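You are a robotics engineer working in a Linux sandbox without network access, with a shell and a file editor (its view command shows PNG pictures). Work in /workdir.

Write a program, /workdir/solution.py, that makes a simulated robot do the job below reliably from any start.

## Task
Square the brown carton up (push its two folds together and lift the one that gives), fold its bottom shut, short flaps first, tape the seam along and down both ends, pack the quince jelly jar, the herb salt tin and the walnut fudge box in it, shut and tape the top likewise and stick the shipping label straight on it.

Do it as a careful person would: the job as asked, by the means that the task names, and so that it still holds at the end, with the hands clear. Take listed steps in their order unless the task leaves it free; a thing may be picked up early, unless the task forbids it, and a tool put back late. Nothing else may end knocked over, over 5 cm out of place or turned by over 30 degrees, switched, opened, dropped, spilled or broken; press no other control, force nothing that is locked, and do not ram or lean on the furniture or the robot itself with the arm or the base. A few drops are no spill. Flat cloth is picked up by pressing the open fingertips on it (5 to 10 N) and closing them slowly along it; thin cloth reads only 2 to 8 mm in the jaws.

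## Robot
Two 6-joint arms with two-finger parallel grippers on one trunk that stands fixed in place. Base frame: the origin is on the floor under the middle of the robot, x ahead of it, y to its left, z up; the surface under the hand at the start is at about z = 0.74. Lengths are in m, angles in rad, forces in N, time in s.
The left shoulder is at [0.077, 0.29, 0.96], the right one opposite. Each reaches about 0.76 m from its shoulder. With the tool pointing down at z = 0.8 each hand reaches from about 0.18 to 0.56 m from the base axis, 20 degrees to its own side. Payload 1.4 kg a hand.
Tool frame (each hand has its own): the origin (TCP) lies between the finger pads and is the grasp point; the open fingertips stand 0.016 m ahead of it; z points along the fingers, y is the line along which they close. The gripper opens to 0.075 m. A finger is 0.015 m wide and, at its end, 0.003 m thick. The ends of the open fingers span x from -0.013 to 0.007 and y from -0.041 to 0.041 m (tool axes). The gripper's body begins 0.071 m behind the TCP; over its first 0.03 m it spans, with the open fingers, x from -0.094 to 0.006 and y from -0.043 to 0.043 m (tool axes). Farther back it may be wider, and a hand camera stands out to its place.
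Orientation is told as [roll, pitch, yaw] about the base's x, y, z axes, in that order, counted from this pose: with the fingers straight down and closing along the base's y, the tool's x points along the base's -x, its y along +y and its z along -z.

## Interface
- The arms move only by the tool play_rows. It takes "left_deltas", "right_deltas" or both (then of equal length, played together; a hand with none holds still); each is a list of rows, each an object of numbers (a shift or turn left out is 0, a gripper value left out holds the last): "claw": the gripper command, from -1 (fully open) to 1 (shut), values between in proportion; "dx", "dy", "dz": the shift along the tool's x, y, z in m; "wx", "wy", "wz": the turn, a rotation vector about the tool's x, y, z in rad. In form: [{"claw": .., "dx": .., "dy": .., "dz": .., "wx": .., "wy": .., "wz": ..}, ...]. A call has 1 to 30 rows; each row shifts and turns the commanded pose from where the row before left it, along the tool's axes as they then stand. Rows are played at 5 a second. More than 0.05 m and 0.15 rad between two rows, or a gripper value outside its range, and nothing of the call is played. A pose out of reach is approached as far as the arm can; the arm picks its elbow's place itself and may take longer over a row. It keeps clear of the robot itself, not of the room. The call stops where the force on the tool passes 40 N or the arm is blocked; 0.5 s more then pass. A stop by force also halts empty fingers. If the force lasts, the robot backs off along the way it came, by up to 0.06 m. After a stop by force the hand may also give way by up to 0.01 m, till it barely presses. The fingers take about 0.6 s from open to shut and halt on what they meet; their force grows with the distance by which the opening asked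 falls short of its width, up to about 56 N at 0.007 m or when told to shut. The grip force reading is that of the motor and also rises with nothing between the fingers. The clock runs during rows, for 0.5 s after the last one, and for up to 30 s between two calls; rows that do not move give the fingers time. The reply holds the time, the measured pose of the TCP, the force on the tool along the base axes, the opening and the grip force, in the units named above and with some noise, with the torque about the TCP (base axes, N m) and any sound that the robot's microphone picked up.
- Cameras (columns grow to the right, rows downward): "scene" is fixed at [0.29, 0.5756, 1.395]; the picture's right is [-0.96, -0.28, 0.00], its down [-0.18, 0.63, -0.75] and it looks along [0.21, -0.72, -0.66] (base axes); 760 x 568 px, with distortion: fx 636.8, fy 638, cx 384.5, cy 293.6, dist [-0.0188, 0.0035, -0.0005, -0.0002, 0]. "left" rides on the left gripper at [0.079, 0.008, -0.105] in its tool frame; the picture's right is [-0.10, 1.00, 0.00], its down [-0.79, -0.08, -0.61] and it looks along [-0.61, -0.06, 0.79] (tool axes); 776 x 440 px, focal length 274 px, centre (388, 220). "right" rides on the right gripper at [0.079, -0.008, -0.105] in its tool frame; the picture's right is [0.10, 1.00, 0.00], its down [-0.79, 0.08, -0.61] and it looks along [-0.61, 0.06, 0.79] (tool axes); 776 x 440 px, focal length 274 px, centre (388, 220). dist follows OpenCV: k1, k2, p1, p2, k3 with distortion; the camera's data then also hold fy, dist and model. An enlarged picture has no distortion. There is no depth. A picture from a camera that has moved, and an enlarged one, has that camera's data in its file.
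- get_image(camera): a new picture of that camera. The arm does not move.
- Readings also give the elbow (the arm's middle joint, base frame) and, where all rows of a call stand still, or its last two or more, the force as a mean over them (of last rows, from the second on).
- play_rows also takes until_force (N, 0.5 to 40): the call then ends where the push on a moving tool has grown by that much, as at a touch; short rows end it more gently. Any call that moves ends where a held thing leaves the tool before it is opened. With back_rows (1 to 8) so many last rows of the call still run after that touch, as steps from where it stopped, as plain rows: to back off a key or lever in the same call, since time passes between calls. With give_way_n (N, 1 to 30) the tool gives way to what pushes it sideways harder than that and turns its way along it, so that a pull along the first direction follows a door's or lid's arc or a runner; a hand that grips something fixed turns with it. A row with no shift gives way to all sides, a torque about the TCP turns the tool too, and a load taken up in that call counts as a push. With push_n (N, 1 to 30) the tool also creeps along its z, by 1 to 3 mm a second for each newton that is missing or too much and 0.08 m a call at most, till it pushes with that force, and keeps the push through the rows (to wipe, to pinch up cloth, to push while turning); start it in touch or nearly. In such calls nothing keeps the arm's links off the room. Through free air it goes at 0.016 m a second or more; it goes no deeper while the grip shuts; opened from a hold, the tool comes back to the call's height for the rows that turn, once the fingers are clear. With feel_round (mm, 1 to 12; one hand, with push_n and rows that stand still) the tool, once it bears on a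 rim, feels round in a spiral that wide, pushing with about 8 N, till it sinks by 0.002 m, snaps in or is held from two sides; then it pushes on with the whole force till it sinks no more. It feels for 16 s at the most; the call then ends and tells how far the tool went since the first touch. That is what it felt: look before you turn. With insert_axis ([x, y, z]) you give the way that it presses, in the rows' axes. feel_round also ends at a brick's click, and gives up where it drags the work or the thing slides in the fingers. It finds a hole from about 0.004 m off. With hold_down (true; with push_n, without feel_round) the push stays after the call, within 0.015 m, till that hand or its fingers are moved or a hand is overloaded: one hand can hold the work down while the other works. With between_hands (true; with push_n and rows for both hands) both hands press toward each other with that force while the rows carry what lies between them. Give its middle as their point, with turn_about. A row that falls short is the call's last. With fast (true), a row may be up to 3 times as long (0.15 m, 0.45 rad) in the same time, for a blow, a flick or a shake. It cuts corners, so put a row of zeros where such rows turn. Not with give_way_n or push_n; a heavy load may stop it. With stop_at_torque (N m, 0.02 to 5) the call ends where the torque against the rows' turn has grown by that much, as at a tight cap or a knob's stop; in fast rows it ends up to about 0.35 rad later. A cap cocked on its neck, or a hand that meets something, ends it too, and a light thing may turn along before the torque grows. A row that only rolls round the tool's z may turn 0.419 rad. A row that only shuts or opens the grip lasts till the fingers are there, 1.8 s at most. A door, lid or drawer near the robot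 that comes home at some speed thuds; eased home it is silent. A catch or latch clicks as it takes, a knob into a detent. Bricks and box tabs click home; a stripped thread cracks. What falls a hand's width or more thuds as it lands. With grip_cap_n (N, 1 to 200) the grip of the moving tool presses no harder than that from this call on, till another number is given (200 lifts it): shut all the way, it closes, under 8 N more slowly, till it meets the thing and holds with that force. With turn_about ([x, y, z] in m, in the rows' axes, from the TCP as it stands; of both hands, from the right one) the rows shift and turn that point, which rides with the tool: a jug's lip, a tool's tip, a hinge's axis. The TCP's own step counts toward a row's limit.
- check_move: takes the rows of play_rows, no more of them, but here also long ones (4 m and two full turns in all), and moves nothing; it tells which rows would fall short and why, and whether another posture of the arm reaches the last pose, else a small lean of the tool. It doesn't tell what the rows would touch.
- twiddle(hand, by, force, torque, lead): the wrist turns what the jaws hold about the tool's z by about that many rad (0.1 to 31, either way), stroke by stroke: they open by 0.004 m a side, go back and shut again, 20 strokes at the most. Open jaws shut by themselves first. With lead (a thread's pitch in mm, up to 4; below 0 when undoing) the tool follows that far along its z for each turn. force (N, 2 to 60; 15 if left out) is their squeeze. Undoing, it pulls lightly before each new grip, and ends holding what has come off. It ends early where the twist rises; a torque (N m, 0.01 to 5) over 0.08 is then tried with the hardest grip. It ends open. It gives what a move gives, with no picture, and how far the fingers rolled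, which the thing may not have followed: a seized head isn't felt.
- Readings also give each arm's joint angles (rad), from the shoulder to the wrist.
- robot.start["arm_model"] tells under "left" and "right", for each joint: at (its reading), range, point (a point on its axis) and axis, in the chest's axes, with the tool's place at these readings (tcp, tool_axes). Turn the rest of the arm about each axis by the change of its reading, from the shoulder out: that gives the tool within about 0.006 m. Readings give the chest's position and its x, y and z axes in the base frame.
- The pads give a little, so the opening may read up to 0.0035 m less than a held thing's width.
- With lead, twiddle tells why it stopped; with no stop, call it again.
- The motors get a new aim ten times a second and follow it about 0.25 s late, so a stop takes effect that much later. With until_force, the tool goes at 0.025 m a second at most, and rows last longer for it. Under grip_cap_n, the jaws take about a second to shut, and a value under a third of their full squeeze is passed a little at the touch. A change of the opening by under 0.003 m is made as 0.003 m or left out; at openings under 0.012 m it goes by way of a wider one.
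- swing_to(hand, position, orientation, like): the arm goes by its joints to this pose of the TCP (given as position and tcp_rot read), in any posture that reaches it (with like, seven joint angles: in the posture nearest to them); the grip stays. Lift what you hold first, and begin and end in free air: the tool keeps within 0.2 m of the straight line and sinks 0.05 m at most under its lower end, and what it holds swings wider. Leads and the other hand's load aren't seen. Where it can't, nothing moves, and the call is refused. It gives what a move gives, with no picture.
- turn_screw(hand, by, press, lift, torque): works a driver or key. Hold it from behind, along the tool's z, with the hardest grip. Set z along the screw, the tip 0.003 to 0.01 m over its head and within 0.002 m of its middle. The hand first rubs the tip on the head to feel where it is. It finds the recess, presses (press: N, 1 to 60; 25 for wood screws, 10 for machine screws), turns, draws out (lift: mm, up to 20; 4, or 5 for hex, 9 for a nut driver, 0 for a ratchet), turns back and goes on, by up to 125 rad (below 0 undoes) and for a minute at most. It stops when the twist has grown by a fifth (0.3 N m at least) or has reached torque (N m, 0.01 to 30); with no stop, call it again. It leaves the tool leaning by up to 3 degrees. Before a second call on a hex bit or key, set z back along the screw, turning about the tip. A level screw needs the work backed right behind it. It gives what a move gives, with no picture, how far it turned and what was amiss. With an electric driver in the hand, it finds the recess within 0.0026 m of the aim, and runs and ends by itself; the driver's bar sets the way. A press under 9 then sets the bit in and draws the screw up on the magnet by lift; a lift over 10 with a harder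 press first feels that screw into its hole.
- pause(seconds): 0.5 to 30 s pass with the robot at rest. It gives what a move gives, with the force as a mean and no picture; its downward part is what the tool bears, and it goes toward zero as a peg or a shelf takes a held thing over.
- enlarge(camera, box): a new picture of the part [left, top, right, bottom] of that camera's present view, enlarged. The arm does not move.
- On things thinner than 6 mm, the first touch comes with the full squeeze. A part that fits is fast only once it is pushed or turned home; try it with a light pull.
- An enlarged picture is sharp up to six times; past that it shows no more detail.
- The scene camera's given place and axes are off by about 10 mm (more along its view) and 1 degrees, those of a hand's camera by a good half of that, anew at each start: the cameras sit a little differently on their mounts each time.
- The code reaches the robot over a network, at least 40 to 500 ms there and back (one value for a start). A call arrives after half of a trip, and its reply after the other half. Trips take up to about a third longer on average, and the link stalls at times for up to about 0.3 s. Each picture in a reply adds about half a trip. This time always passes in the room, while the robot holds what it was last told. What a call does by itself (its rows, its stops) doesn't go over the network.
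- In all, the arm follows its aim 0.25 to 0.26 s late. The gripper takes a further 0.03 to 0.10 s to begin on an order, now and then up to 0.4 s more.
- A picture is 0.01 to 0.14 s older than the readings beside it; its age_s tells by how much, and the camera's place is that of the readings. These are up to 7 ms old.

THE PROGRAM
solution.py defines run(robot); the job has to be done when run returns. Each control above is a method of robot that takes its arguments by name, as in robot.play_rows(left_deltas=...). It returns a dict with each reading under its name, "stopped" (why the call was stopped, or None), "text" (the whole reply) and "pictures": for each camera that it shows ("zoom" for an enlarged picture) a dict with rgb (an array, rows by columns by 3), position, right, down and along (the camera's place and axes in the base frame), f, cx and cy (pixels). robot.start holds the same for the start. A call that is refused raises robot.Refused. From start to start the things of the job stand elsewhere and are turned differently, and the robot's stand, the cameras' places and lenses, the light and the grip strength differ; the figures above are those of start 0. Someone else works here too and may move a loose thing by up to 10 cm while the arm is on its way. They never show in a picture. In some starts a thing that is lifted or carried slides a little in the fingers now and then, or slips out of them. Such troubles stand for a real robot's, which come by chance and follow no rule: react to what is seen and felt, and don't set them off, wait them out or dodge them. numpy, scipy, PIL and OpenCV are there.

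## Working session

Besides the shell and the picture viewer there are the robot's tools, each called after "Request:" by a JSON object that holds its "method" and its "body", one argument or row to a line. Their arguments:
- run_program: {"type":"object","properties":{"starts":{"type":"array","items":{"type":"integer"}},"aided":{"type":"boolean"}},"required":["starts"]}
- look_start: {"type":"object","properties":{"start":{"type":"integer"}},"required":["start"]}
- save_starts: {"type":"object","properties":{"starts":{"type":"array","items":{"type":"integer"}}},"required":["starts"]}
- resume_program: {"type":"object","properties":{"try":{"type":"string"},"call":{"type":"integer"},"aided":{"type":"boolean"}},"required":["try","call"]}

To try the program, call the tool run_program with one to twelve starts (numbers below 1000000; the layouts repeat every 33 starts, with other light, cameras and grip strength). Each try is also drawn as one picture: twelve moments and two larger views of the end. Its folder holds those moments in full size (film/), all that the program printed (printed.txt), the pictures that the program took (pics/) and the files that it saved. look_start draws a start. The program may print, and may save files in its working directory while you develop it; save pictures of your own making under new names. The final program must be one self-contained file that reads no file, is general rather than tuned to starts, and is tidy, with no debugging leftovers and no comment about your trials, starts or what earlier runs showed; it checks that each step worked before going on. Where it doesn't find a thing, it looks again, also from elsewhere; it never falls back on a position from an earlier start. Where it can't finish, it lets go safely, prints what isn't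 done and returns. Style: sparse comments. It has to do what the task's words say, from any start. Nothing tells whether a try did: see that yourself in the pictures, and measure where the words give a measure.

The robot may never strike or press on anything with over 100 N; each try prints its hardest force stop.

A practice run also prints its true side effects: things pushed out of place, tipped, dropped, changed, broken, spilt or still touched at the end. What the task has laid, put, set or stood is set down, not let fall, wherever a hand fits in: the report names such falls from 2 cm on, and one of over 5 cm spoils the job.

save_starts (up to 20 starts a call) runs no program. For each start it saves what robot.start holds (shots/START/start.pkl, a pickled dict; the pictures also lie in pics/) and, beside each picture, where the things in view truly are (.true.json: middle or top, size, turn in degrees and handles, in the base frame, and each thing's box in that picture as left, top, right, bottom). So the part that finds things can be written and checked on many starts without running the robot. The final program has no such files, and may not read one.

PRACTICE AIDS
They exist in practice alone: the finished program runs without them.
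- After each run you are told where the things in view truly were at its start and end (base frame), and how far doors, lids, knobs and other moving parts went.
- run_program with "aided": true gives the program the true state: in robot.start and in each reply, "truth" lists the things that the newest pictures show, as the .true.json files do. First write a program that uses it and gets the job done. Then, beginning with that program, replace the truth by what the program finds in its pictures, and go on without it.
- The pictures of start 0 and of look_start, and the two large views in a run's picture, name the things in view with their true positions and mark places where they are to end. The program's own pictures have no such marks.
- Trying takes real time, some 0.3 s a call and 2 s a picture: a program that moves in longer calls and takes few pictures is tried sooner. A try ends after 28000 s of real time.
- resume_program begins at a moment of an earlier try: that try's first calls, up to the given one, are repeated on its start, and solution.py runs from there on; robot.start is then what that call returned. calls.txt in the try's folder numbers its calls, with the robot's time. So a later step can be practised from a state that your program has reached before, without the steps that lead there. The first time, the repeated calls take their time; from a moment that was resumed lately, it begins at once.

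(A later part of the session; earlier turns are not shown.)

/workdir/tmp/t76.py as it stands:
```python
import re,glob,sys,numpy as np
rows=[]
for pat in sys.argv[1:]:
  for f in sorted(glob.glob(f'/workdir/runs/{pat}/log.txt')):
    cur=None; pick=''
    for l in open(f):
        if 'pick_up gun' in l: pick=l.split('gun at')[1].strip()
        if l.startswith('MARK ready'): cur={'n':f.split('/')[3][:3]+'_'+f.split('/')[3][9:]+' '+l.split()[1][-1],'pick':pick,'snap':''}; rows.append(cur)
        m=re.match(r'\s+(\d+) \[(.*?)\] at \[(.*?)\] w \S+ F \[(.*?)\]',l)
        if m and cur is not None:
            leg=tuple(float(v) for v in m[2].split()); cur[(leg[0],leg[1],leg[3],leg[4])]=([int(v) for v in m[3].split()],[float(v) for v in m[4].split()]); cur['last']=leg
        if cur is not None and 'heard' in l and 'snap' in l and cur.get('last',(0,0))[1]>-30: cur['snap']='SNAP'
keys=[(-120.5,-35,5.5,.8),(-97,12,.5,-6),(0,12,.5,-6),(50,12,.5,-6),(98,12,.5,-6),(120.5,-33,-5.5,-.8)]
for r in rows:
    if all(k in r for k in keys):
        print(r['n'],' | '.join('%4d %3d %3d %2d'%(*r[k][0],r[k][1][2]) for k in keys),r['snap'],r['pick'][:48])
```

```bash
cd /workdir && for d in runs/104_*; do echo "== $d"; grep -E "HITCH|SHORT|stopped|FAILED|thud|Stopped|  hold " $d/log.txt | grep -v -E "\(HITCH|Starting" | cut -c1-150 | head -24; done
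```

```text
== runs/104_start220
[148 312s] HITCH the carton has moved
  hold 307 [ 0  0 -1] [-4.  -0.1 -0.5] 0.89 w 21.8 21.8 roller [4 0 3]
  hold 311 [-4  0 -1] [-0.2  0.  -0.4] 0.89 w 21.8 21.8 roller [0 0 2]
  hold 569 [-1  0  0] [-4.1 -0.4  0. ] 0.89 w 21.6 21.6 roller [4 0 1]
  hold 575 [-5  0 -1] [-0.  -0.1 -0.3] 0.86 w 21.6 21.6 roller [0 0 1]
== runs/104_start230
  hold 229 [-2  0 -1] [-4.   0.4  0.1] 0.84 w 21.8 21.8 roller [4 0 2]
  hold 234 [-6  0  0] [-0.7  0.8 -0.5] 0.90 w 21.8 21.8 roller [0 0 3]
  hold 488 [-1  0 -1] [-3.   0.4 -0. ] 0.76 w 21.8 21.8 roller [3 0 2]
  hold 491 [-4  0  0] [-0.7  1.  -0.7] 0.90 w 21.8 21.8 roller [0 0 4]
== runs/104_start233
  TEXT 139 stopped in row 3 (right hand): the held thing left the tool; the commanded pose is now the measured one
  hold 263 [ 0  0 -2] [-1.1  0.3  0.5] 0.77 w 21.7 21.7 roller [ 1  0 -1]
  hold 269 [-1  0 -1] [-3.4  0.  -0.6] 0.85 w 21.7 21.7 roller [3 0 3]
  hold 516 [ 0  0 -2] [-1.2  0.3  0.5] 0.79 w 21.7 21.7 roller [ 1  0 -1]
  hold 519 [-1  0 -2] [0.1 0.5 0.4] 0.81 w 21.7 21.7 roller [ 0  0 -1]
== runs/104_start234
  TEXT 117 stopped in row 4 (right hand): the held thing left the tool; the commanded pose is now the measured one
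  hold 241 [ 0  0 -2] [-0.5  0.5 -0. ] 0.74 w 21.9 21.9 roller [0 0 1]
  hold 244 [ 0  0 -2] [0.4 0.7 0.1] 0.69 w 21.9 21.9 roller [-1  0  0]
  hold 528 [ 0  0 -2] [-0.6  0.5 -0. ] 0.70 w 21.9 21.9 roller [0 0 1]
  hold 532 [ 0  0 -2] [-0.   0.7  0.1] 0.72 w 21.9 21.9 roller [0 0 0]
== runs/104_start235
  SHORT 159 square_up next_step left hand out of reach, approached as far as the arm can
  hold 267 [ 1  0 -5] [-3.9  0.6  0.5] 0.86 w 21.8 21.8 roller [4 0 0]
  hold 271 [-3  0 -4] [-0.5  0.9 -0.1] 0.88 w 21.8 21.8 roller [0 0 1]
  hold 544 [-2  0 -5] [-3.4  0.6  0.3] 0.87 w 21.8 21.8 roller [3 0 1]
  hold 548 [-5  0 -5] [-7.5 -0.7  1.3] 0.87 w 21.8 21.8 roller [ 7  0 -3]
[615 997s] HITCH the tape does not run all the way
[633 1025s] HITCH a hand is held up
[651 1052s] HITCH a hand is held up
[669 1079s] HITCH a hand is held up
  hold 704 [ 5  0 -3] [-4.4  0.6  0.7] 0.90 w 21.8 21.8 roller [4 0 0]
  hold 707 [ 0  0 -3] [-1.3 -0.8  1. ] 0.88 w 21.8 21.8 roller [ 2  0 -4]
[722 1155s] HITCH the left hand finds no way to hold the carton
  hold 804 [ 1  0 -5] [-3.5  0.5  0.6] 0.84 w 21.8 21.8 roller [3 0 0]
  hold 808 [-2  0 -4] [-0.6  0.8 -0.1] 0.81 w 21.8 21.8 roller [0 0 1]
== runs/104_start236
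  hold 249 [-1  0 -2] [ 2.1  0.3 -0.5] 0.09 w 21.6 15.9 roller [-2  0  1]
[249 451s] HITCH the tape gun has slid in the fingers
  TEXT 251 stopped in row 1 (right hand): the held thing left the tool; the commanded pose is now the measured one
  hold 287 [-1  0 -1] [0.3 0.6 0.2] 0.80 w 21.9 21.9 roller [0 0 0]
  hold 290 [-1  0 -1] [-1.6  0.7  0.2] 0.87 w 21.9 21.6 roller [1 0 0]
  TEXT 408 stopped in row 8 (right hand): the held thing left the tool; the commanded pose is now the measured one
[408 730s] HITCH the arm was stopped (stopped in row 8 (right hand): the held thing left the tool; the commanded pose is now the measured one)
  TEXT 433 stopped in row 8 (right hand): the held thing left the tool; the commanded pose is now the measured one
[433 773s] HITCH the arm was stopped (stopped in row 8 (right hand): the held thing left the tool; the commanded pose is now the measured one)
[549 997s] HITCH the carton has moved
  hold 637 [-1  0 -1] [0.6 0.7 0.2] 0.82 w 21.9 21.9 roller [-1  0  0]
  hold 640 [ 0  0 -1] [-1.5  0.8  0.1] 0.91 w 21.9 21.9 roller [1 0 1]
[703 1255s] HITCH the tape does not run all the way
  hold 736 [ 1  0 -1] [0.6 0.7 0.3] 0.79 w 21.9 21.9 roller [-1  0  0]
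  hold 741 [ 1  0 -1] [-2.3  0.7 -0.1] 0.91 w 21.9 21.9 roller [2 0 2]
[804 1424s] HITCH the tape does not run all the way
  hold 838 [ 0  0 -2] [0.6 0.6 0.1] 0.73 w 21.6 21.6 roller [-1  0  0]
  hold 843 [ 1  0 -1] [0.2 0.5 0.1] 0.77 w 21.6 21.6 roller [0 0 0]
== runs/104_start238
  hold 244 [0 0 0] [-2.8  0.4  0.1] 0.90 w 21.8 21.8 roller [2 0 1]
  hold 250 [-3  0  1] [-0.2  0.6 -0.1] 0.90 w 21.8 21.8 roller [0 0 1]
  hold 510 [0 0 1] [-1.8  0.5  0.1] 0.90 w 21.8 21.8 roller [2 0 1]
  hold 516 [-2  0  1] [-0.1  0.7 -0.1] 0.83 w 21.8 21.8 roller [0 0 1]
== runs/104_start240
  TEXT 117 stopped in row 4 (left hand): the force on the tool passed its limit at 40 N (the readings are from after the stop); the commanded pose is 
[117 239s] HITCH the arm was stopped (stopped in row 4 (left hand): the force on the tool passed its limit at 40 N (the readings are from after the st
  hold 339 [-1  0 -3] [ 0.6  1.  -0.1] 0.83 w 21.8 21.8 roller [-1  0  1]
  hold 344 [ 0  0 -2] [ 0.   0.8 -0.4] 0.81 w 21.8 21.8 roller [0 0 2]
  hold 618 [-1  0 -4] [ 0.1  0.7 -0.6] 0.78 w 21.8 21.8 roller [0 0 3]
  hold 621 [-1  0 -3] [ 0.   0.7 -0.6] 0.83 w 21.8 21.8 roller [0 0 3]
== runs/104_start241
  hold 255 [0 0 0] [-2.3 -0.2 -0.5] 0.77 w 21.9 21.9 roller [2 0 2]
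  hold 260 [-3  0  0] [-0.1  0.1 -0.6] 0.80 w 21.9 21.9 roller [0 0 2]
  hold 517 [-3  0 -1] [-2.2 -0.4 -0.5] 0.84 w 21.9 21.9 roller [2 0 2]
  hold 522 [-5  0 -1] [-0.4 -0.  -0.5] 0.85 w 21.9 21.9 roller [0 0 2]
== runs/104_start242
  TEXT 131 stopped in row 4 (right hand): the held thing left the tool; the commanded pose is now the measured one
  hold 273 [ 0  0 -3] [-2.8 -0.1 -0.2] 0.65 w 21.7 21.7 roller [3 0 1]
  hold 276 [-3  0 -3] [-0.1  0.1 -0.4] 0.55 w 21.7 21.7 roller [0 0 1]
  TEXT 473 stopped in row 6 (right hand): the held thing left the tool; the commanded pose is now the measured one
[473 749s] HITCH the arm was stopped (stopped in row 6 (right hand): the held thing left the tool; the commanded pose is now the measured one)
  hold 584 [-1  0 -3] [-2.7 -0.  -0.1] 0.67 w 21.7 21.7 roller [3 0 1]
  hold 587 [-4  0 -3] [-5.2 -0.6 -0.4] 0.69 w 21.7 21.7 roller [5 0 3]
[651 1017s] HITCH the tape does not run all the way
  hold 685 [ 1  0 -3] [-2.5 -0.  -0.2] 0.61 w 21.7 21.7 roller [2 0 1]
  hold 689 [-2  0 -3] [ 0.3  0.3 -0.2] 0.50 w 21.7 21.7 roller [0 0 1]
== runs/104_start243
  TEXT 111 stopped in row 3 (right hand): the held thing left the tool; the commanded pose is now the measured one
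  hold 230 [-1  0 -1] [ 0.4  1.1 -0.4] 0.87 w 21.7 21.7 roller [-1  0  2]
  hold 233 [0 0 1] [-0.3  0.9 -0.4] 0.89 w 21.7 21.7 roller [0 0 2]
  hold 487 [-1  0 -1] [ 0.5  1.  -0. ] 0.87 w 21.7 21.7 roller [-1  0  1]
  hold 492 [-1  0  0] [-0.1  0.9  0.1] 0.87 w 21.7 21.7 roller [0 0 1]
== runs/104_start244
[110 205s] HITCH the left hand cannot reach
  hold 246 [1 0 0] [-1.2  0.7 -0. ] 0.77 w 21.8 21.8 roller [1 0 1]
  hold 249 [0 0 1] [-0.6  0.9 -0.3] 0.90 w 21.8 21.8 roller [0 0 2]
  hold 501 [ 0  0 -1] [-0.7  1.  -0.1] 0.81 w 21.8 21.8 roller [0 0 2]
  hold 504 [-1  0  0] [-0.4  1.1 -0.2] 0.90 w 21.8 21.8 roller [0 0 2]
```

```bash
cd /workdir && python tmp/t76.py '104_*' | cut -c1-200
```

```text
104_220 0 -127  -2 -27 -9 |  -87   1  12  1 |    6  -5  14  4 |   50  -8  16  4 |   97  -4  16  0 |  119   3 -33 -2  [ 354 -661] moved [-3  0] err [ 3.7 -2.7] 1.1 ti
104_220 1 -127  -4 -28 -7 |  -88  -5  17  5 |    4  -9  19  3 |   50 -11  21  5 |   98  -9  20  2 |  122  -1 -35 -1  [ 352 -664] moved [-1 -1] err [ 4.2 -3.3] 1.7 ti
104_230 0 -123  -1 -33 -7 |  -87   0  12  4 |    8  -4  11  5 |   53  -4  12  4 |  100  -3  11 -1 |  122  -1 -35  0  [ 355 -660] moved [-4 -2] err [-0.4 -2.2] 0.4 ti
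104_230 1 -121  -4 -32 -8 |  -91   1  12  4 |    5  -2  11  2 |   50  -4  12  4 |   98  -5  12  2 |  117   1 -33 -1  [ 360 -658] moved [ 0 -2] err [ 0.6 -1.7] 0.5 ti
104_233 0 -122  -2 -30 -7 |  -87   1  11  3 |    4   0   8  4 |   50   0   8  4 |   95   1   7  0 |  119   1 -30 -2  [ 355 -656] moved [-5  0] err [ 2.1 -1.5] 0.9 ti
104_233 1 -120  -5 -31 -8 |  -86   0  11  2 |    8  -2   8  2 |   54  -4   9  3 |  100  -2   8  0 |  119   1 -34 -1  [ 361 -654] moved [-1 -2] err [ 2.7 -1.6] 0.9 ti
104_234 0 -119  -2 -32 -7 |  -86  -1  11  5 |    7  -3   9  4 |   53  -4  10  2 |  100  -2   9 -1 |  114   5 -31 -1  [ 374 -659] moved [-7 -1] err [ 1.7 -0.5] 1.0 ti
104_234 1 -119  -4 -33 -7 |  -86  -1  12  4 |    7  -3   9  2 |   53  -3  10  5 |   99  -2  10  0 |  120   2 -33 -1  [ 376 -658] moved [ 0 -1] err [ 2.7 -0.3] 1.0 ti
104_235 0 -123  -3 -28 -7 |  -86   2  11  3 |    6  -3  11  4 |   49  -4  13  3 |   94  -1  11  0 |  117   1 -31 -2  [ 349 -699] moved [-12   1] err [-1.2 -1. ] 1.0 
104_235 1 -124  -2 -30 -8 |  -87   1  12  4 |    4  -3  11  4 |   49  -3  13  4 |   93   0  13  2 |   92  28 -22 -1  [ 353 -699] moved [ 0 -1] err [-0.7 -1.5] 0.6 ti
104_235 1 -125  -8 -29 -8 |  -86  -2  12  4 |    4  -2  11  2 |   54  -2  12  3 |   97  -4  13  4 |  117   1 -31 -1  [ 360 -655] moved [-9  2] err [-1.6 -0.6] 1.3 ti
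104_236 0 -121  -3 -30 -8 |  -90  -2  13  2 |    7  -3  11  4 |   52  -3  12  4 |   98  -1  11 -1 |  120   3 -34 -1  [ 355 -668] moved [-4  0] err [ 2.1 -2.7] 1.5 ti
104_236 1 -121  -5 -30 -8 |  -86  -3  14  4 |    2   1  12  3 |   47   1  13  3 |   95   2  12  1 |  121   3 -33  0 SNAP [ 356 -667] moved [-1 -2] err [ 2.4 -3.8] 1.0 ti
104_236 1 -120  -6 -29 -8 |  -88  -5  14  5 |    1  -2  12  2 |   46  -1  13  4 |   94   0  12  0 |  121   0 -35 -2  [ 366 -665] moved [-1 -3] err [ 2.1 -3.6] 0.8 ti
104_236 1 -121  -5 -31 -9 |  -89  -4  14  4 |    4  -2  12  3 |   52  -4  12  4 |   99  -4  11  0 |  120   0 -32 -1  [ 371 -664] moved [-1 -2] err [ 2.3 -3.2] 1.3 ti
104_238 0 -124  -3 -28 -8 |  -88   0  11  3 |    8  -3  10  3 |   53  -4  11  3 |  119  -4  -2 -5 |  113   6 -29 -2  [ 358 -657] moved [-2  1] err [-0.9 -0.9] -0.1 t
104_238 1 -123  -5 -29 -7 |  -84   0  11  4 |    8  -2  10  2 |   54  -4  11  4 |  103  -5  11  0 |  118   5 -31  0  [ 355 -654] moved [ 0 -1] err [-0.4 -1.5] -0.2 t
104_240 0 -122  -4 -29 -8 |  -87  -2  13  5 |    6  -5  12  4 |   50  -8  13  5 |   97  -4  11  1 |  120  -2 -31 -1  [ 356 -664] moved [-6 -2] err [ 3.  -4.8] 0.9 ti
104_240 1 -122  -4 -31 -8 |  -87  -4  13  3 |    4  -6  12  2 |   51  -8  14  5 |   98  -4  12  0 |  120   1 -34 -1  [ 358 -663] moved [-1 -1] err [ 3.5 -5.2] 1.1 ti
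104_241 0 -120  -4 -31 -9 |  -85   0  12  2 |    8  -3  11  3 |   55  -5  12  3 |  102  -3  11 -2 |  121   0 -30 -1  [ 372 -663] moved [-3 -2] err [-1.6 -2.1] 0.7 ti
104_241 1 -120  -5 -30 -8 |  -85  -1  12  3 |    8  -3  11  1 |   54  -5  12  4 |  102  -2  12  1 |  119   1 -32 -1  [ 372 -665] moved [ 0 -2] err [-1.7 -2.3] 0.9 ti
104_242 0 -120  -4 -30 -8 |  -87   2  11  3 |    7  -3   9  4 |   50  -3  11  3 |   97  -2   9 -2 |  120  -1 -32 -1  [ 354 -663] moved [-7 -2] err [ 1.  -3.1] 0.4 ti
104_242 1 -120  -3 -32 -7 |  -86  -1  11  5 |    6   0   9  2 |   52  -3  11  4 |   97   0  10  0 |  120   1 -31 -2  [ 355 -664] moved [ 1 -1] err [ 1.8 -2.2] 0.3 ti
104_242 1 -120  -6 -31 -7 |  -89  -5  13  5 |    7  -6  10  2 |   51  -6  12  5 |   97  -4  11  1 |  120  -1 -33 -1  [ 354 -665] moved [ 0 -2] err [ 1.3 -2.8] 0.7 ti
104_243 0 -122  -1 -34 -8 |  -87  -2  12  2 |    7  -6  11  4 |   54  -5  12  4 |  101  -3  12 -1 |  119   2 -30 -1  [ 359 -658] moved [-2  1] err [-3.   0.2] 0.8 ti
104_243 1 -122  -2 -31 -7 |  -87  -1  12  3 |    3  -3  11  3 |   52  -6  12  5 |   99  -2  12  1 |  119   0 -32 -1  [ 358 -660] moved [-2 -2] err [-2.8  0.2] -0.1 t
104_244 0 -123  -3 -31 -7 |  -87  -3  12  5 |    9  -4  11  3 |   56  -5  12  4 |  108  -6  10 -4 |  115   4 -31 -2  [ 354 -661] moved [-6  0] err [-1.2 -0.7] 0.4 ti
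104_244 1 -122  -5 -30 -8 |  -88  -6  13  3 |    7  -4  12  4 |   53  -4  12  4 |  100  -4  12  0 |  120   3 -33  0  [ 355 -659] moved [-1 -1] err [-1.9 -0.5] 0.8 ti
```

```bash
cd /workdir; ls runs | tail -15; for s in 235 236 242 240 244; do echo "=== $s"; grep -nE 'HITCH|BAD|SHORT|stopped|FAILED|thud|snap|  hold |MARK' runs/104_start$s/log.txt | cut -c1-200 | head -60; done
```

```text
101_start239
102_start230
103_start220
104_start220
104_start230
104_start233
104_start234
104_start235
104_start236
104_start238
104_start240
104_start241
104_start242
104_start243
104_start244
=== 235
3:MARK s0 call 45
6:MARK s1 call 57
25:MARK half call 131
30:MARK stood call 147
33:  SHORT 159 square_up next_step left hand out of reach, approached as far as the arm can
36:MARK s2 call 164
41:MARK short0 call 185
53:MARK s3 call 245
58:  hold 267 [ 1  0 -5] [-3.9  0.6  0.5] 0.86 w 21.8 21.8 roller [4 0 0]
59:  hold 271 [-3  0 -4] [-0.5  0.9 -0.1] 0.88 w 21.8 21.8 roller [0 0 1]
60:MARK ready0 call 272
103:  TEXT 307 heard: rip, snap
115:MARK s4 call 329
122:MARK s5 call 349
142:MARK s6 call 465
147:MARK short1 call 486
157:MARK s7 call 525
162:  hold 544 [-2  0 -5] [-3.4  0.6  0.3] 0.87 w 21.8 21.8 roller [3 0 1]
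163:  hold 548 [-5  0 -5] [-7.5 -0.7  1.3] 0.87 w 21.8 21.8 roller [ 7  0 -3]
164:MARK ready1 call 549
206:[615 997s] HITCH the tape does not run all the way
207:[616 997s] (HITCH the tape does not run all the way) [ 515 -233  795] yaw=130 up=-1.00 wall=91.2 bb=53 fb=53 lb=88 rb=88 l:[ 563 -105  261] e=[ 1  0 -4] r:[-237  486  -35] e=[-3  2  0]
211:[633 1025s] HITCH a hand is held up
212:[634 1025s] (HITCH a hand is held up) [ 530 -224  795] yaw=126 up=-1.00 wall=91.2 bb=57 fb=58 lb=88 rb=88 l:[569 -40 266] e=[-1  0  0] r:[ 67 -20  67] e=[-9 -2 41]
216:[651 1052s] HITCH a hand is held up
217:[652 1052s] (HITCH a hand is held up) [ 533 -212  795] yaw=124 up=-1.00 wall=91.2 bb=55 fb=58 lb=88 rb=88 l:[562 -12 266] e=[-1  0  0] r:[ 67 -21  67] e=[-7 -3 41]
221:[669 1079s] HITCH a hand is held up
222:[670 1079s] (HITCH a hand is held up) [ 528 -203  795] yaw=125 up=-1.00 wall=91.2 bb=54 fb=58 lb=88 rb=88 l:[552 -17 265] e=[0 0 0] r:[ 65 -21  66] e=[-6  7 40]
230:  hold 704 [ 5  0 -3] [-4.4  0.6  0.7] 0.90 w 21.8 21.8 roller [4 0 0]
231:  hold 707 [ 0  0 -3] [-1.3 -0.8  1. ] 0.88 w 21.8 21.8 roller [ 2  0 -4]
232:MARK ready1 call 708
255:[722 1155s] HITCH the left hand finds no way to hold the carton
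256:[723 1155s] (HITCH the left hand finds no way to hold the carton) [ 528 -202  795] yaw=125 up=-1.00 wall=91.2 bb=90 fb=90 lb=90 rb=90 l:[33  3  5] e=[-6  3  5] r:[-72  -1  12] e=[-2 -4 -1]
270:  hold 804 [ 1  0 -5] [-3.5  0.5  0.6] 0.84 w 21.8 21.8 roller [3 0 0]
271:  hold 808 [-2  0 -4] [-0.6  0.8 -0.1] 0.81 w 21.8 21.8 roller [0 0 1]
272:MARK ready1 call 809
314:  TEXT 844 heard: snap
326:MARK s8 call 868
332:MARK s9 call 914
335:MARK s10 call 929
=== 236
3:MARK s0 call 45
6:MARK s1 call 56
21:MARK half call 108
26:MARK stood call 124
33:MARK s2 call 160
38:MARK short0 call 178
50:MARK s3 call 230
55:  hold 249 [-1  0 -2] [ 2.1  0.3 -0.5] 0.09 w 21.6 15.9 roller [-2  0  1]
56:[249 451s] HITCH the tape gun has slid in the fingers
57:[250 451s] (HITCH the tape gun has slid in the fingers) [ 438 -168  866] yaw=135 up=-1.00 wall=87.4 bb=90 fb=90 lb=90 rb=90 l:[42 -5  5] e=[ 4 -4  5] r:[-292  453 -119] e=[-12  -7  23]
59:  TEXT 251 stopped in row 1 (right hand): the held thing left the tool; the commanded pose is now the measured one
66:  hold 287 [-1  0 -1] [0.3 0.6 0.2] 0.80 w 21.9 21.9 roller [0 0 0]
67:  hold 290 [-1  0 -1] [-1.6  0.7  0.2] 0.87 w 21.9 21.6 roller [1 0 0]
68:MARK ready0 call 291
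111:  TEXT 326 heard: snap
123:MARK s4 call 348
130:MARK s5 call 368
137:  TEXT 408 stopped in row 8 (right hand): the held thing left the tool; the commanded pose is now the measured one
138:[408 730s] HITCH the arm was stopped (stopped in row 8 (right hand): the held thing left the tool; the commanded pose is now the measured one)
139:[409 730s] (HITCH the arm was stopped (stopped in row 8 (right hand): the held thing left the tool; the commanded pose is now the measured one)) [ 485 -202  795] yaw=132 up=-1.00 wall=92.5  l:[ 51
140:Starting afresh, since the arm was stopped (stopped in row 8 (right hand): the held thing left the tool; the commanded pose is now the measured one).
144:[432 768s] stow [ 485 -202  795] yaw=133 up=-1.00 wall=92.5  | err=[-5.2  7.8 -0.2] rot=[0.  0.  0.5] wall-0.7 lb-9 sl:0.85/3.3 BAD
145:  TEXT 433 stopped in row 8 (right hand): the held thing left the tool; the commanded pose is now the measured one
146:[433 773s] HITCH the arm was stopped (stopped in row 8 (right hand): the held thing left the tool; the commanded pose is now the measured one)
147:[434 773s] (HITCH the arm was stopped (stopped in row 8 (right hand): the held thing left the tool; the commanded pose is now the measured one)) [ 485 -202  795] yaw=133 up=-1.00 wall=92.5  l:[ 51
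148:Starting afresh, since the arm was stopped (stopped in row 8 (right hand): the held thing left the tool; the commanded pose is now the measured one).
159:[509 922s] stow [ 485 -202  795] yaw=133 up=-1.00 wall=92.5  | err=[ 2.5 -5.5 -0.2] rot=[ 0.  -0.   0.6] wall-0.4 bb+6 sl:0.88/3.6 sll:0.69/2.0 BAD
164:[538 976s] stow [ 485 -202  795] yaw=133 up=-1.00 wall=92.5  | err=[-3.8  5.6 -0.3] rot=[-0.   0.   0.5] wall-0.3 lb-7 sl:0.79/3.4 BAD
166:MARK s6 call 545
168:[549 997s] HITCH the carton has moved
169:[550 997s] (HITCH the carton has moved) [ 485 -202  795] yaw=132 up=-1.00 wall=92.5  l:[137  10  78] e=[-3  0 -1] r:[-129    7   78] e=[-2 -1 -1]
176:MARK short1 call 579
186:MARK s7 call 617
191:  hold 637 [-1  0 -1] [0.6 0.7 0.2] 0.82 w 21.9 21.9 roller [-1  0  0]
192:  hold 640 [ 0  0 -1] [-1.5  0.8  0.1] 0.91 w 21.9 21.9 roller [1 0 1]
193:MARK ready1 call 641
207:  TEXT 654 heard: snap, rip
231:  TEXT 676 heard: snap
244:[703 1255s] HITCH the tape does not run all the way
245:[704 1255s] (HITCH the tape does not run all the way) [ 484 -200  795] yaw=131 up=-1.00 wall=91.0 bb=90 lb=90 l:[ 517 -116  264] e=[ 3 -1 -2] r:[-267  455  -38] e=[ 1  1 -1]
252:  hold 736 [ 1  0 -1] [0.6 0.7 0.3] 0.79 w 21.9 21.9 roller [-1  0  0]
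253:  hold 741 [ 1  0 -1] [-2.3  0.7 -0.1] 0.91 w 21.9 21.9 roller [2 0 2]
254:MARK ready1 call 742
289:  TEXT 777 heard: snap
302:[804 1424s] HITCH the tape does not run all the way
303:[805 1424s] (HITCH the tape does not run all the way) [ 484 -200  795] yaw=131 up=-1.00 wall=91.0  l:[ 517 -115  264] e=[ 2 -1 -1] r:[-272  445  -37] e=[1 1 0]
310:  hold 838 [ 0  0 -2] [0.6 0.6 0.1] 0.73 w 21.6 21.6 roller [-1  0  0]
311:  hold 843 [ 1  0 -1] [0.2 0.5 0.1] 0.77 w 21.6 21.6 roller [0 0 0]
312:MARK ready1 call 844
354:  TEXT 879 heard: snap
366:MARK s8 call 901
373:MARK s9 call 955
376:MARK s10 call 970
=== 242
3:MARK s0 call 45
6:MARK s1 call 56
24:MARK half call 125
26:  TEXT 131 stopped in row 4 (right hand): the held thing left the tool; the commanded pose is now the measured one
30:MARK stood call 142
37:MARK s2 call 174
42:MARK short0 call 194
54:MARK s3 call 251
59:  hold 273 [ 0  0 -3] [-2.8 -0.1 -0.2] 0.65 w 21.7 21.7 roller [3 0 1]
60:  hold 276 [-3  0 -3] [-0.1  0.1 -0.4] 0.55 w 21.7 21.7 roller [0 0 1]
61:MARK ready0 call 277
104:  TEXT 312 heard: snap
116:MARK s4 call 334
124:MARK s5 call 356
143:  TEXT 473 stopped in row 6 (right hand): the held thing left the tool; the commanded pose is now the measured one
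144:[473 749s] HITCH the arm was stopped (stopped in row 6 (right hand): the held thing left the tool; the commanded pose is now the measured one)
145:[474 749s] (HITCH the arm was stopped (stopped in row 6 (right hand): the held thing left the tool; the commanded pose is now the measured one)) [ 483 -204  795] yaw=133 up=-1.00 wall=91.6  l:[ 51
146:Starting afresh, since the arm was stopped (stopped in row 6 (right hand): the held thing left the tool; the commanded pose is now the measured one).
152:MARK s6 call 505
157:MARK short1 call 524
167:MARK s7 call 563
172:  hold 584 [-1  0 -3] [-2.7 -0.  -0.1] 0.67 w 21.7 21.7 roller [3 0 1]
173:  hold 587 [-4  0 -3] [-5.2 -0.6 -0.4] 0.69 w 21.7 21.7 roller [5 0 3]
174:MARK ready1 call 588
205:  TEXT 623 heard: snap
215:[651 1017s] HITCH the tape does not run all the way
216:[652 1017s] (HITCH the tape does not run all the way) [ 481 -202  795] yaw=133 up=-1.00 wall=91.1 bb=53 fb=53 lb=88 rb=88 l:[ 515 -128  266] e=[3 2 0] r:[-260  463  -36] e=[0 1 0]
223:  hold 685 [ 1  0 -3] [-2.5 -0.  -0.2] 0.61 w 21.7 21.7 roller [2 0 1]
224:  hold 689 [-2  0 -3] [ 0.3  0.3 -0.2] 0.50 w 21.7 21.7 roller [0 0 1]
225:MARK ready1 call 690
266:  TEXT 725 heard: snap
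278:MARK s8 call 749
286:MARK s9 call 801
289:MARK s10 call 815
=== 240
3:MARK s0 call 45
6:MARK s1 call 56
18:MARK half call 95
24:  TEXT 117 stopped in row 4 (left hand): the force on the tool passed its limit at 40 N (the readings are from after the stop); the commanded pose is now the measured one
25:[117 239s] HITCH the arm was stopped (stopped in row 4 (left hand): the force on the tool passed its limit at 40 N (the readings are from after the stop); the commanded pose is now the measured one
26:[118 239s] (HITCH the arm was stopped (stopped in row 4 (left hand): the force on the tool passed its limit at 40 N (the readings are from after the stop); the commanded pose is now the measured on
27:Starting afresh, since the arm was stopped (stopped in row 4 (left hand): the force on the tool passed its limit at 40 N (the readings are from after the stop); the commanded pose is now the measur
28:[129 258s] persist [ 499 -110  746] yaw=-69 up=-0.00 wall=2.0  | err=[-4.4 -4.1  2.2] rot=[ 0.  -0.   0.6] wall+1.9 rb+6 fb+11 lb+7 slr:0.65/1.9 BAD
46:MARK half call 197
51:MARK stood call 213
59:MARK s2 call 245
64:MARK short0 call 263
76:MARK s3 call 320
82:  hold 339 [-1  0 -3] [ 0.6  1.  -0.1] 0.83 w 21.8 21.8 roller [-1  0  1]
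83:  hold 344 [ 0  0 -2] [ 0.   0.8 -0.4] 0.81 w 21.8 21.8 roller [0 0 2]
84:MARK ready0 call 345
124:  TEXT 380 heard: snap
136:MARK s4 call 402
144:MARK s5 call 423
162:MARK s6 call 536
167:MARK short1 call 557
177:MARK s7 call 597
183:  hold 618 [-1  0 -4] [ 0.1  0.7 -0.6] 0.78 w 21.8 21.8 roller [0 0 3]
184:  hold 621 [-1  0 -3] [ 0.   0.7 -0.6] 0.83 w 21.8 21.8 roller [0 0 3]
185:MARK ready1 call 622
225:  TEXT 657 heard: snap
237:MARK s8 call 681
247:MARK s9 call 743
250:MARK s10 call 758
=== 244
3:MARK s0 call 45
6:MARK s1 call 56
17:MARK half call 88
22:MARK stood call 103
24:[110 205s] HITCH the left hand cannot reach
25:[111 205s] (HITCH the left hand cannot reach) [ 409 -148  869] yaw=147 up=-1.00 wall=48.8 bb=-15 fb=-19 l:[-46 -71  34] e=[-2  7  4] r:[48 64 32] e=[ 3  1 -2]
34:MARK s2 call 152
39:MARK short0 call 170
51:MARK s3 call 227
57:  hold 246 [1 0 0] [-1.2  0.7 -0. ] 0.77 w 21.8 21.8 roller [1 0 1]
58:  hold 249 [0 0 1] [-0.6  0.9 -0.3] 0.90 w 21.8 21.8 roller [0 0 2]
59:MARK ready0 call 250
101:  TEXT 285 heard: snap
113:MARK s4 call 307
120:MARK s5 call 326
138:MARK s6 call 429
143:MARK short1 call 447
153:MARK s7 call 483
159:  hold 501 [ 0  0 -1] [-0.7  1.  -0.1] 0.81 w 21.8 21.8 roller [0 0 2]
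160:  hold 504 [-1  0  0] [-0.4  1.1 -0.2] 0.90 w 21.8 21.8 roller [0 0 2]
161:MARK ready1 call 505
202:  TEXT 540 heard: snap
214:MARK s8 call 562
220:MARK s9 call 608
223:MARK s10 call 623
```

```bash
cd /workdir; cat src/k_tape.py
```

```text
# ---------------------------------------------------------------- taping

# The roller's way: mm along the seam, mm over the lid, the handle's rise in degrees, N along, N up, and rows.
FAR_HALF = np.array([
    (-150, -48, 82, 0, 0, 0), (-135, -48, 84, 0, 0, 3), (-120.5, -48, 84, 1.5, 0, 4), (-120.5, -48, 84, 5.5, .5, 5),
    (-120.5, -35, 84, 5.5, .8, 3), (-120.5, -24, 84, 5.5, .7, 3), (-120.5, -14, 84, 5.5, .5, 3),
    (-120.5, -14, 84, 1.5, .5, 3), (-118.5, 6, 84, 1.5, .3, 3), (-110, 9, 83, 1.5, -.5, 2), (-110, 8.4, 82, 2.7, -5, 3),
    (-110, 9, 82, 1, -.5, 3), (-97, 13, 80, 1, 0, 3), (-97, 12, 80, .5, -6, 3), (-70, 12, 74, .5, -6, 4)])
NEAR_HALF = np.array([
    FAR_HALF[-1], (0, 12, 56, .5, -6, 7), (50, 12, 48, .5, -6, 5), (98, 12, 43, .5, -6, 5), (100, 12, 42, .5, -2, 2),
    (110, 8.4, 42, 0, -1.5, 2), (110, 8.4, 42, -1.8, -5, 3), (111, 9, 41, 0, -1, 3), (121.5, 3, 39, 0, -.3, 2),
    (120.5, -13, 35, -1, -.3, 3), (120.5, -13, 35, -5.5, -.6, 4), (120.5, -23, 31, -5.5, -.8, 3),
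    (120.5, -33, 30, -5.5, -.8, 3), (120.5, -43, 30, -5.5, -.8, 3)])
CUTS = np.array([NEAR_HALF[-1], *((120.5, -46, rise, -4.5, -.3, 3) for rise in range(38, 69, 6))])
BACKHAND = pose(ry(-rad(20)) @ axes(-EZ, EX), [-.045, -.017, .008]) @ shift(-TIP)
FOREHANDS = pose(ry(-rad(np.arange(10, 36, 6.0))) @ axes(-EZ, -EX), [-.06, -.017, .012]) @ shift(-TIP)


def gun_at(along, up, rise):
    """The gun's frame in the lid's."""
    R = ry(-rad(rise)) @ np.array([[-1.0, 0, 0], [0, 0, 1], [0, 1, 0]])
    return pose(R, np.array([along, 0, up]) / 1000) @ shift(-ROLLER)


def backhand_merit(rig, G):
    return rig['right'].best_of(BACKHAND[None], over(rig, 'gun', G), hand_points(.055), room=0.02)[1]


def reach_gun(rig):
    """Where the tape gun cannot be gripped as it lies, a fingertip swings its handle round toward the arm."""
    arm, hub = rig['right'], shift([.037, .0075, 0])
    for _ in range(6):
        G = rig.places['gun']
        askew = wrap(heading(G[:3, 3] - base_of('right')) - heading(G[:3, 0]))
        if askew < 1 and arm.best_of(FOREHANDS, over(rig, 'gun', G), hand_points(.055))[1] > 0.2:
            return G
        guns = G @ hub @ pose(rz(np.sign(askew) * rad([-12, 0, 18, 36]))) @ inv(hub)
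        tips = guns @ shift([-.075, np.sign(askew) * .012 - .017, .026])
        stages = [(T, rig.solids(gun=solids_of('gun', gun))) for T, gun in zip(tips[1:], guns[1:])]
        stages += [(raised(tips[0], up), rig.solids()) for up in (0, .05)]
        path = tips @ arm.choose('swing the tape gun round', stages, lambda R: 0.4 * np.arccos(-R[:, 2, 2]))
        rig.travel(right=raised(path[0], 0.05), jaws={'right': 0})
        rig.move(right=path, step=0.012)
        rig.note('gun', guns[-1])
        rig.move(right=[between(path[-1], path[-2], 0.5), raised(path[-2], 0.06)], step=0.02)
        rig.see('gun', 'right', closely=True)
    raise Failed('the tape gun lies out of reach')


def stage_gun(rig):
    """Lays the tape gun aside, turned so that the right hand can take it as it has to for taping."""
    G, points = reach_gun(rig), points_of('gun')
    x, y, yaw = grid(np.arange(.3, .53, .02), np.arange(-.74, -.5, .02), rad(np.arange(0, 61, 10)))
    spots = pose(rz(yaw), np.c_[x, y, 0 * x + TABLE])
    P = apply(spots, points[::2])
    busy = rings(SPOT[False], .2, [TABLE])
    if rig.carton.angle == FLAT:
        busy = np.vstack([busy, apply(flat_goal(rig), [[.3, -.1, 0], [.3, 0, 0], [.26, .12, 0]])])
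    away = np.linalg.norm(P[:, :, None, :2] - busy[:, :2], axis=3).min((1, 2))
    cost = 8 * np.maximum(0, 0.1 - away) + np.hypot(x - .37, y + .66)
    cost += 99 * ((rig.on_table(apply(spots, [.03, 0, 0])) < 0.05) | (rig.room(P, ['gun']).min(1) < 0.02))
    best = (-9, None, None)
    for k in np.argsort(cost)[:150]:
        if 1 - cost[k] > best[0] and (merit := backhand_merit(rig, spots[k])) > 0.3:
            stages = over(rig, 'gun', spots[k]) + over(rig, 'gun', G)
            j, other = rig['right'].best_of(FOREHANDS, stages, hand_points(.055))
            best = max(best, (min(merit, other) - cost[k], spots[k], j), key=lambda plan: plan[0])
    need(best[0] > -1, 'there is no room for the tape gun')
    pick_up(rig, 'right', 'gun', FOREHANDS, 0.1 * np.abs(np.arange(len(FOREHANDS)) - best[2]))
    if rig.home is None:
        rig.home = rig.places['gun']
    put_down(rig, 'right', best[1])
    rig.movable.discard('gun')


def clear_home(rig):
    """Where the carton stands in the tape gun's own place, a fingertip pushes it off."""
    c, P = rig.carton, apply(rig.home, points_of('gun'))
    wall = c.lid() @ pose(rz(np.pi), [.01, SHORT / 2 + CARD, -.06])
    onward, before = wall[:3, 1], wall @ shift(-EY * 0.02)
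    ways = np.arange(0, 0.101, 0.01)[:, None] * onward
    gaps = np.min([distance(solid, P - ways[:, None]) for solid in c.solids().values()], (0, 2))
    way = ways[np.argmax(np.minimum(gaps, 0.025))]
    if gaps[0] > 0.012 or not c.upright() or rig.room(c.points() + way, ['carton']).min() < 0.01:
        return
    moved = c.but(shift(way) @ c.frame)
    stages = [(before, rig.solids()), (wall, rig.solids()), (shift(way) @ wall, rig.solids(carton=moved.solids()))]
    H = rig['right'].choose('push the carton', stages, lambda R: 0.5 * np.arccos(R[:, 1, 2]))
    rig.travel(right=before @ H, jaws={'right': 0})
    rig.confirm(0.012)
    rig.expect(moved)
    rig.move(right=wall @ H, step=0.01, pushes={'right': onward * 2})
    rig.move(right=shift(way) @ wall @ H, step=0.01, pushes={'right': onward * 3})
    rig.move(right=before @ H, step=0.02, pushes={'right': 0 * EZ})
    rig.review()


def return_gun(rig):
    clear_home(rig)
    reach_gun(rig)
    stages = over(rig, 'gun', rig.home)
    merits = [rig['right'].best_of(H[None], stages, hand_points(.055))[1] for H in FOREHANDS]
    pick_up(rig, 'right', 'gun', FOREHANDS, -np.array(merits))
    put_down(rig, 'right', rig.home)


def gun_sweep(rig, lid, H, legs, margin=0.0):
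    """The right arm and the gun as solids at each leg, as they stand and, with a margin, as they are told to."""
    arm, sweep, (width, _, _, weight, centre) = rig['right'], [], GRIPS['gun']
    for *place, along, up, _ in legs:
        G = lid @ gun_at(*place)
        q = arm.angles(G @ H)
        asked = leaning('right', q - arm.offsets, lid[:3, :3] @ [along, 0, up], apply(inv(H), ROLLER))
        asked = leaning('right', asked, EZ * weight, apply(inv(H), centre))
        sweep.append({**arm_solids('right', q, width, arm.footing), **solids_of('gun', G),
                      **told(grown(arm_solids('right', asked, width), margin))})
    return sweep


def roll_on(rig, lid, H, legs):
    """Goes from the first leg to the last, and lets the arm catch up after each."""
    for start, (*place, along, up, rows) in zip(legs, legs[1:]):
        path = [lid @ gun_at(*point) @ H for point in np.linspace(start[:3], place, int(rows) + 1)[1:]]
        rig.play({'right': path}, pushes={'right': lid[:3, :3] @ [along, 0, up]})
        rig.debug_roller(lid, H, place, along, up)


def cut_tape(rig, lid, H):
    """Tips the gun till the blade is heard to cut, and draws it off the wall."""
    for legs in zip(CUTS, CUTS[1:]):
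        roll_on(rig, lid, H, legs)
        if rig.sounds[-1:] == ['snap'] and legs[1][2] > 45:
            break
    along, up, rise = legs[1][:3]
    roll_on(rig, lid, H, [legs[1], (along, up, rise, 0, 0, 3), (along + 25, up, rise, 0, 0, 4)])


def hold_aside(rig, lid, H):
    """The left hand leaves the seam and holds the carton by the far edge of its lid."""
    arm, P = rig['left'], lid @ shift([.06, -.06, 0])
    sweep = gun_sweep(rig, lid, H, NEAR_HALF[:1])
    sweep += gun_sweep(rig, lid, H, [*NEAR_HALF[[2, 5, 8, 11, 13]], CUTS[5]], 0.025)
    hold = arm.choose('hold the carton', [(P, {**rig.solids(), **solids}, -EZ * 15) for solids in sweep],
                      lambda R: 0.4 * np.arccos(-R[:, 2, 2]) + 0.3 * np.abs(R[:, 2, 1]))
    rig.press(left=0 * EZ)
    rig.move(left=raised(arm.aim, 0.025))
    arm.point = TIP
    rig.travel(left=raised(P @ hold, 0.025), jaws={'left': 0})
    rig.move(left=P @ hold, step=0.01, pushes={'left': -EZ * 3})
    rig.press(left=-EZ * 15)


def tape_cover(views, F, lengths):
    """How much of a stretch along the frame's x is seen to be redder than the card beside it; nan if out of sight."""
    along, across = np.meshgrid(lengths, (-.055, .055, -.008, .008))
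    P, rises = apply(F, np.stack([along, across, 0 * along], -1)), []
    for view in views:
        if unit(view.eye - F[:3, 3]) @ F[:3, 2] > 0.3:
            red = view.read(view.tinted((1, 0, 0), 1), P)
            red[red < 0.12] = np.nan  # grey: glare, or an arm
            rises.append(red[2:] - np.fmin(*red[:2]))
    rises = np.ma.masked_invalid(rises).max(0) if rises else None
    return np.nan if rises is None or rises.count() < 0.7 * rises.size else (rises > 0.12).mean()


def taped(rig):
    """Whether tape is seen all along the seam and down both ends."""
    lid = rig.see_carton(rig.carton).lid()
    views = rig.glance(rig.carton.points())
    for hand, way, lengths in (('right', 0, np.arange(-.1, .101, .01)), ('right', -1, np.arange(-.005, .0151, .004)),
                               ('left', 1, np.arange(-.015, .0051, .004))):
        F = lid @ pose(ry(way * np.pi / 2), [way * (LONG / 2 + CARD), 0, -.025 * abs(way)])
        for aside in (0, .5, -.5):
            if not tape_cover(views, F, lengths) >= 0.8:
                views += rig.visit(hand, F[:3, 3], aside * F[:3, 1] - F[:3, 2] - 0.7 * EZ, 0.26)
        rig.debug_tape(views, F, lengths)
        if tape_cover(views, F, lengths) < 0.8:
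            return False
    return True


def see_hold(rig, H):
    """How the tape gun really sits in the fingers, which took it with the hold H."""
    arm, width = rig['right'], rig['right'].held_width
    arm.carry()
    view = rig.view('right')
    T = arm.now()
    x, share, _ = fit([view], lambda x: gun_face(T @ inv(slid(H, x))), np.zeros(3), (.005, .003, .06))
    firm = share > 0.45 and (np.abs(x) < [.012, .008, .12]).all() and abs(arm.width - width) < 0.0004
    rig.debug_hold(view, T, H, x, share, width)
    note_hold(arm, 'gun', slid(H, x * firm))
    need(firm, 'the tape gun has slid in the fingers')
    return arm.held[1]


def tape(rig):
    """Shuts the long flaps and runs one strip up the far wall, along the seam and down the near wall."""
    if backhand_merit(rig, rig.places['gun']) < 0.15:
        stage_gun(rig)
    lid = rig.carton.lid()
    lid = hold_shut(rig, gun_sweep(rig, lid, BACKHAND, FAR_HALF[[1, 6, 9, -1]])).lid()
    H = see_hold(rig, pick_up(rig, 'right', 'gun', BACKHAND[None]))
    rig['right'].point = apply(inv(H), ROLLER)
    rig.travel(right=lid @ gun_at(*FAR_HALF[0, :3]) @ H)
    rig.settle('right')
    H = see_hold(rig, H)
    rig.press(left=-EZ * 17)
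    rig.mark('ready%d' % rig.carton.upright())
    lay_strip(rig, lid, H)


def lay_strip(rig, lid, H):
    rig.sounds.clear()
    roll_on(rig, lid, H, FAR_HALF)
    hold_aside(rig, lid, H)
    roll_on(rig, lid, H, NEAR_HALF[:-1])
    whole = 'snap' not in rig.sounds
    roll_on(rig, lid, H, NEAR_HALF[-2:])
    cut_tape(rig, lid, H)
    rig.debug('cut')
    rig.press(left=0 * EZ)
    rig.move(left=raised(rig['left'].aim, 0.02) @ shift(-EZ * 0.02), step=0.012)
    rig.debug('lifted')
    rig.travel(left=REST['left'])
    rig.debug('left gone')
    put_down(rig, 'right', rig.places['gun'])
    need(taped(rig) and whole, 'the tape does not run all the way')
```

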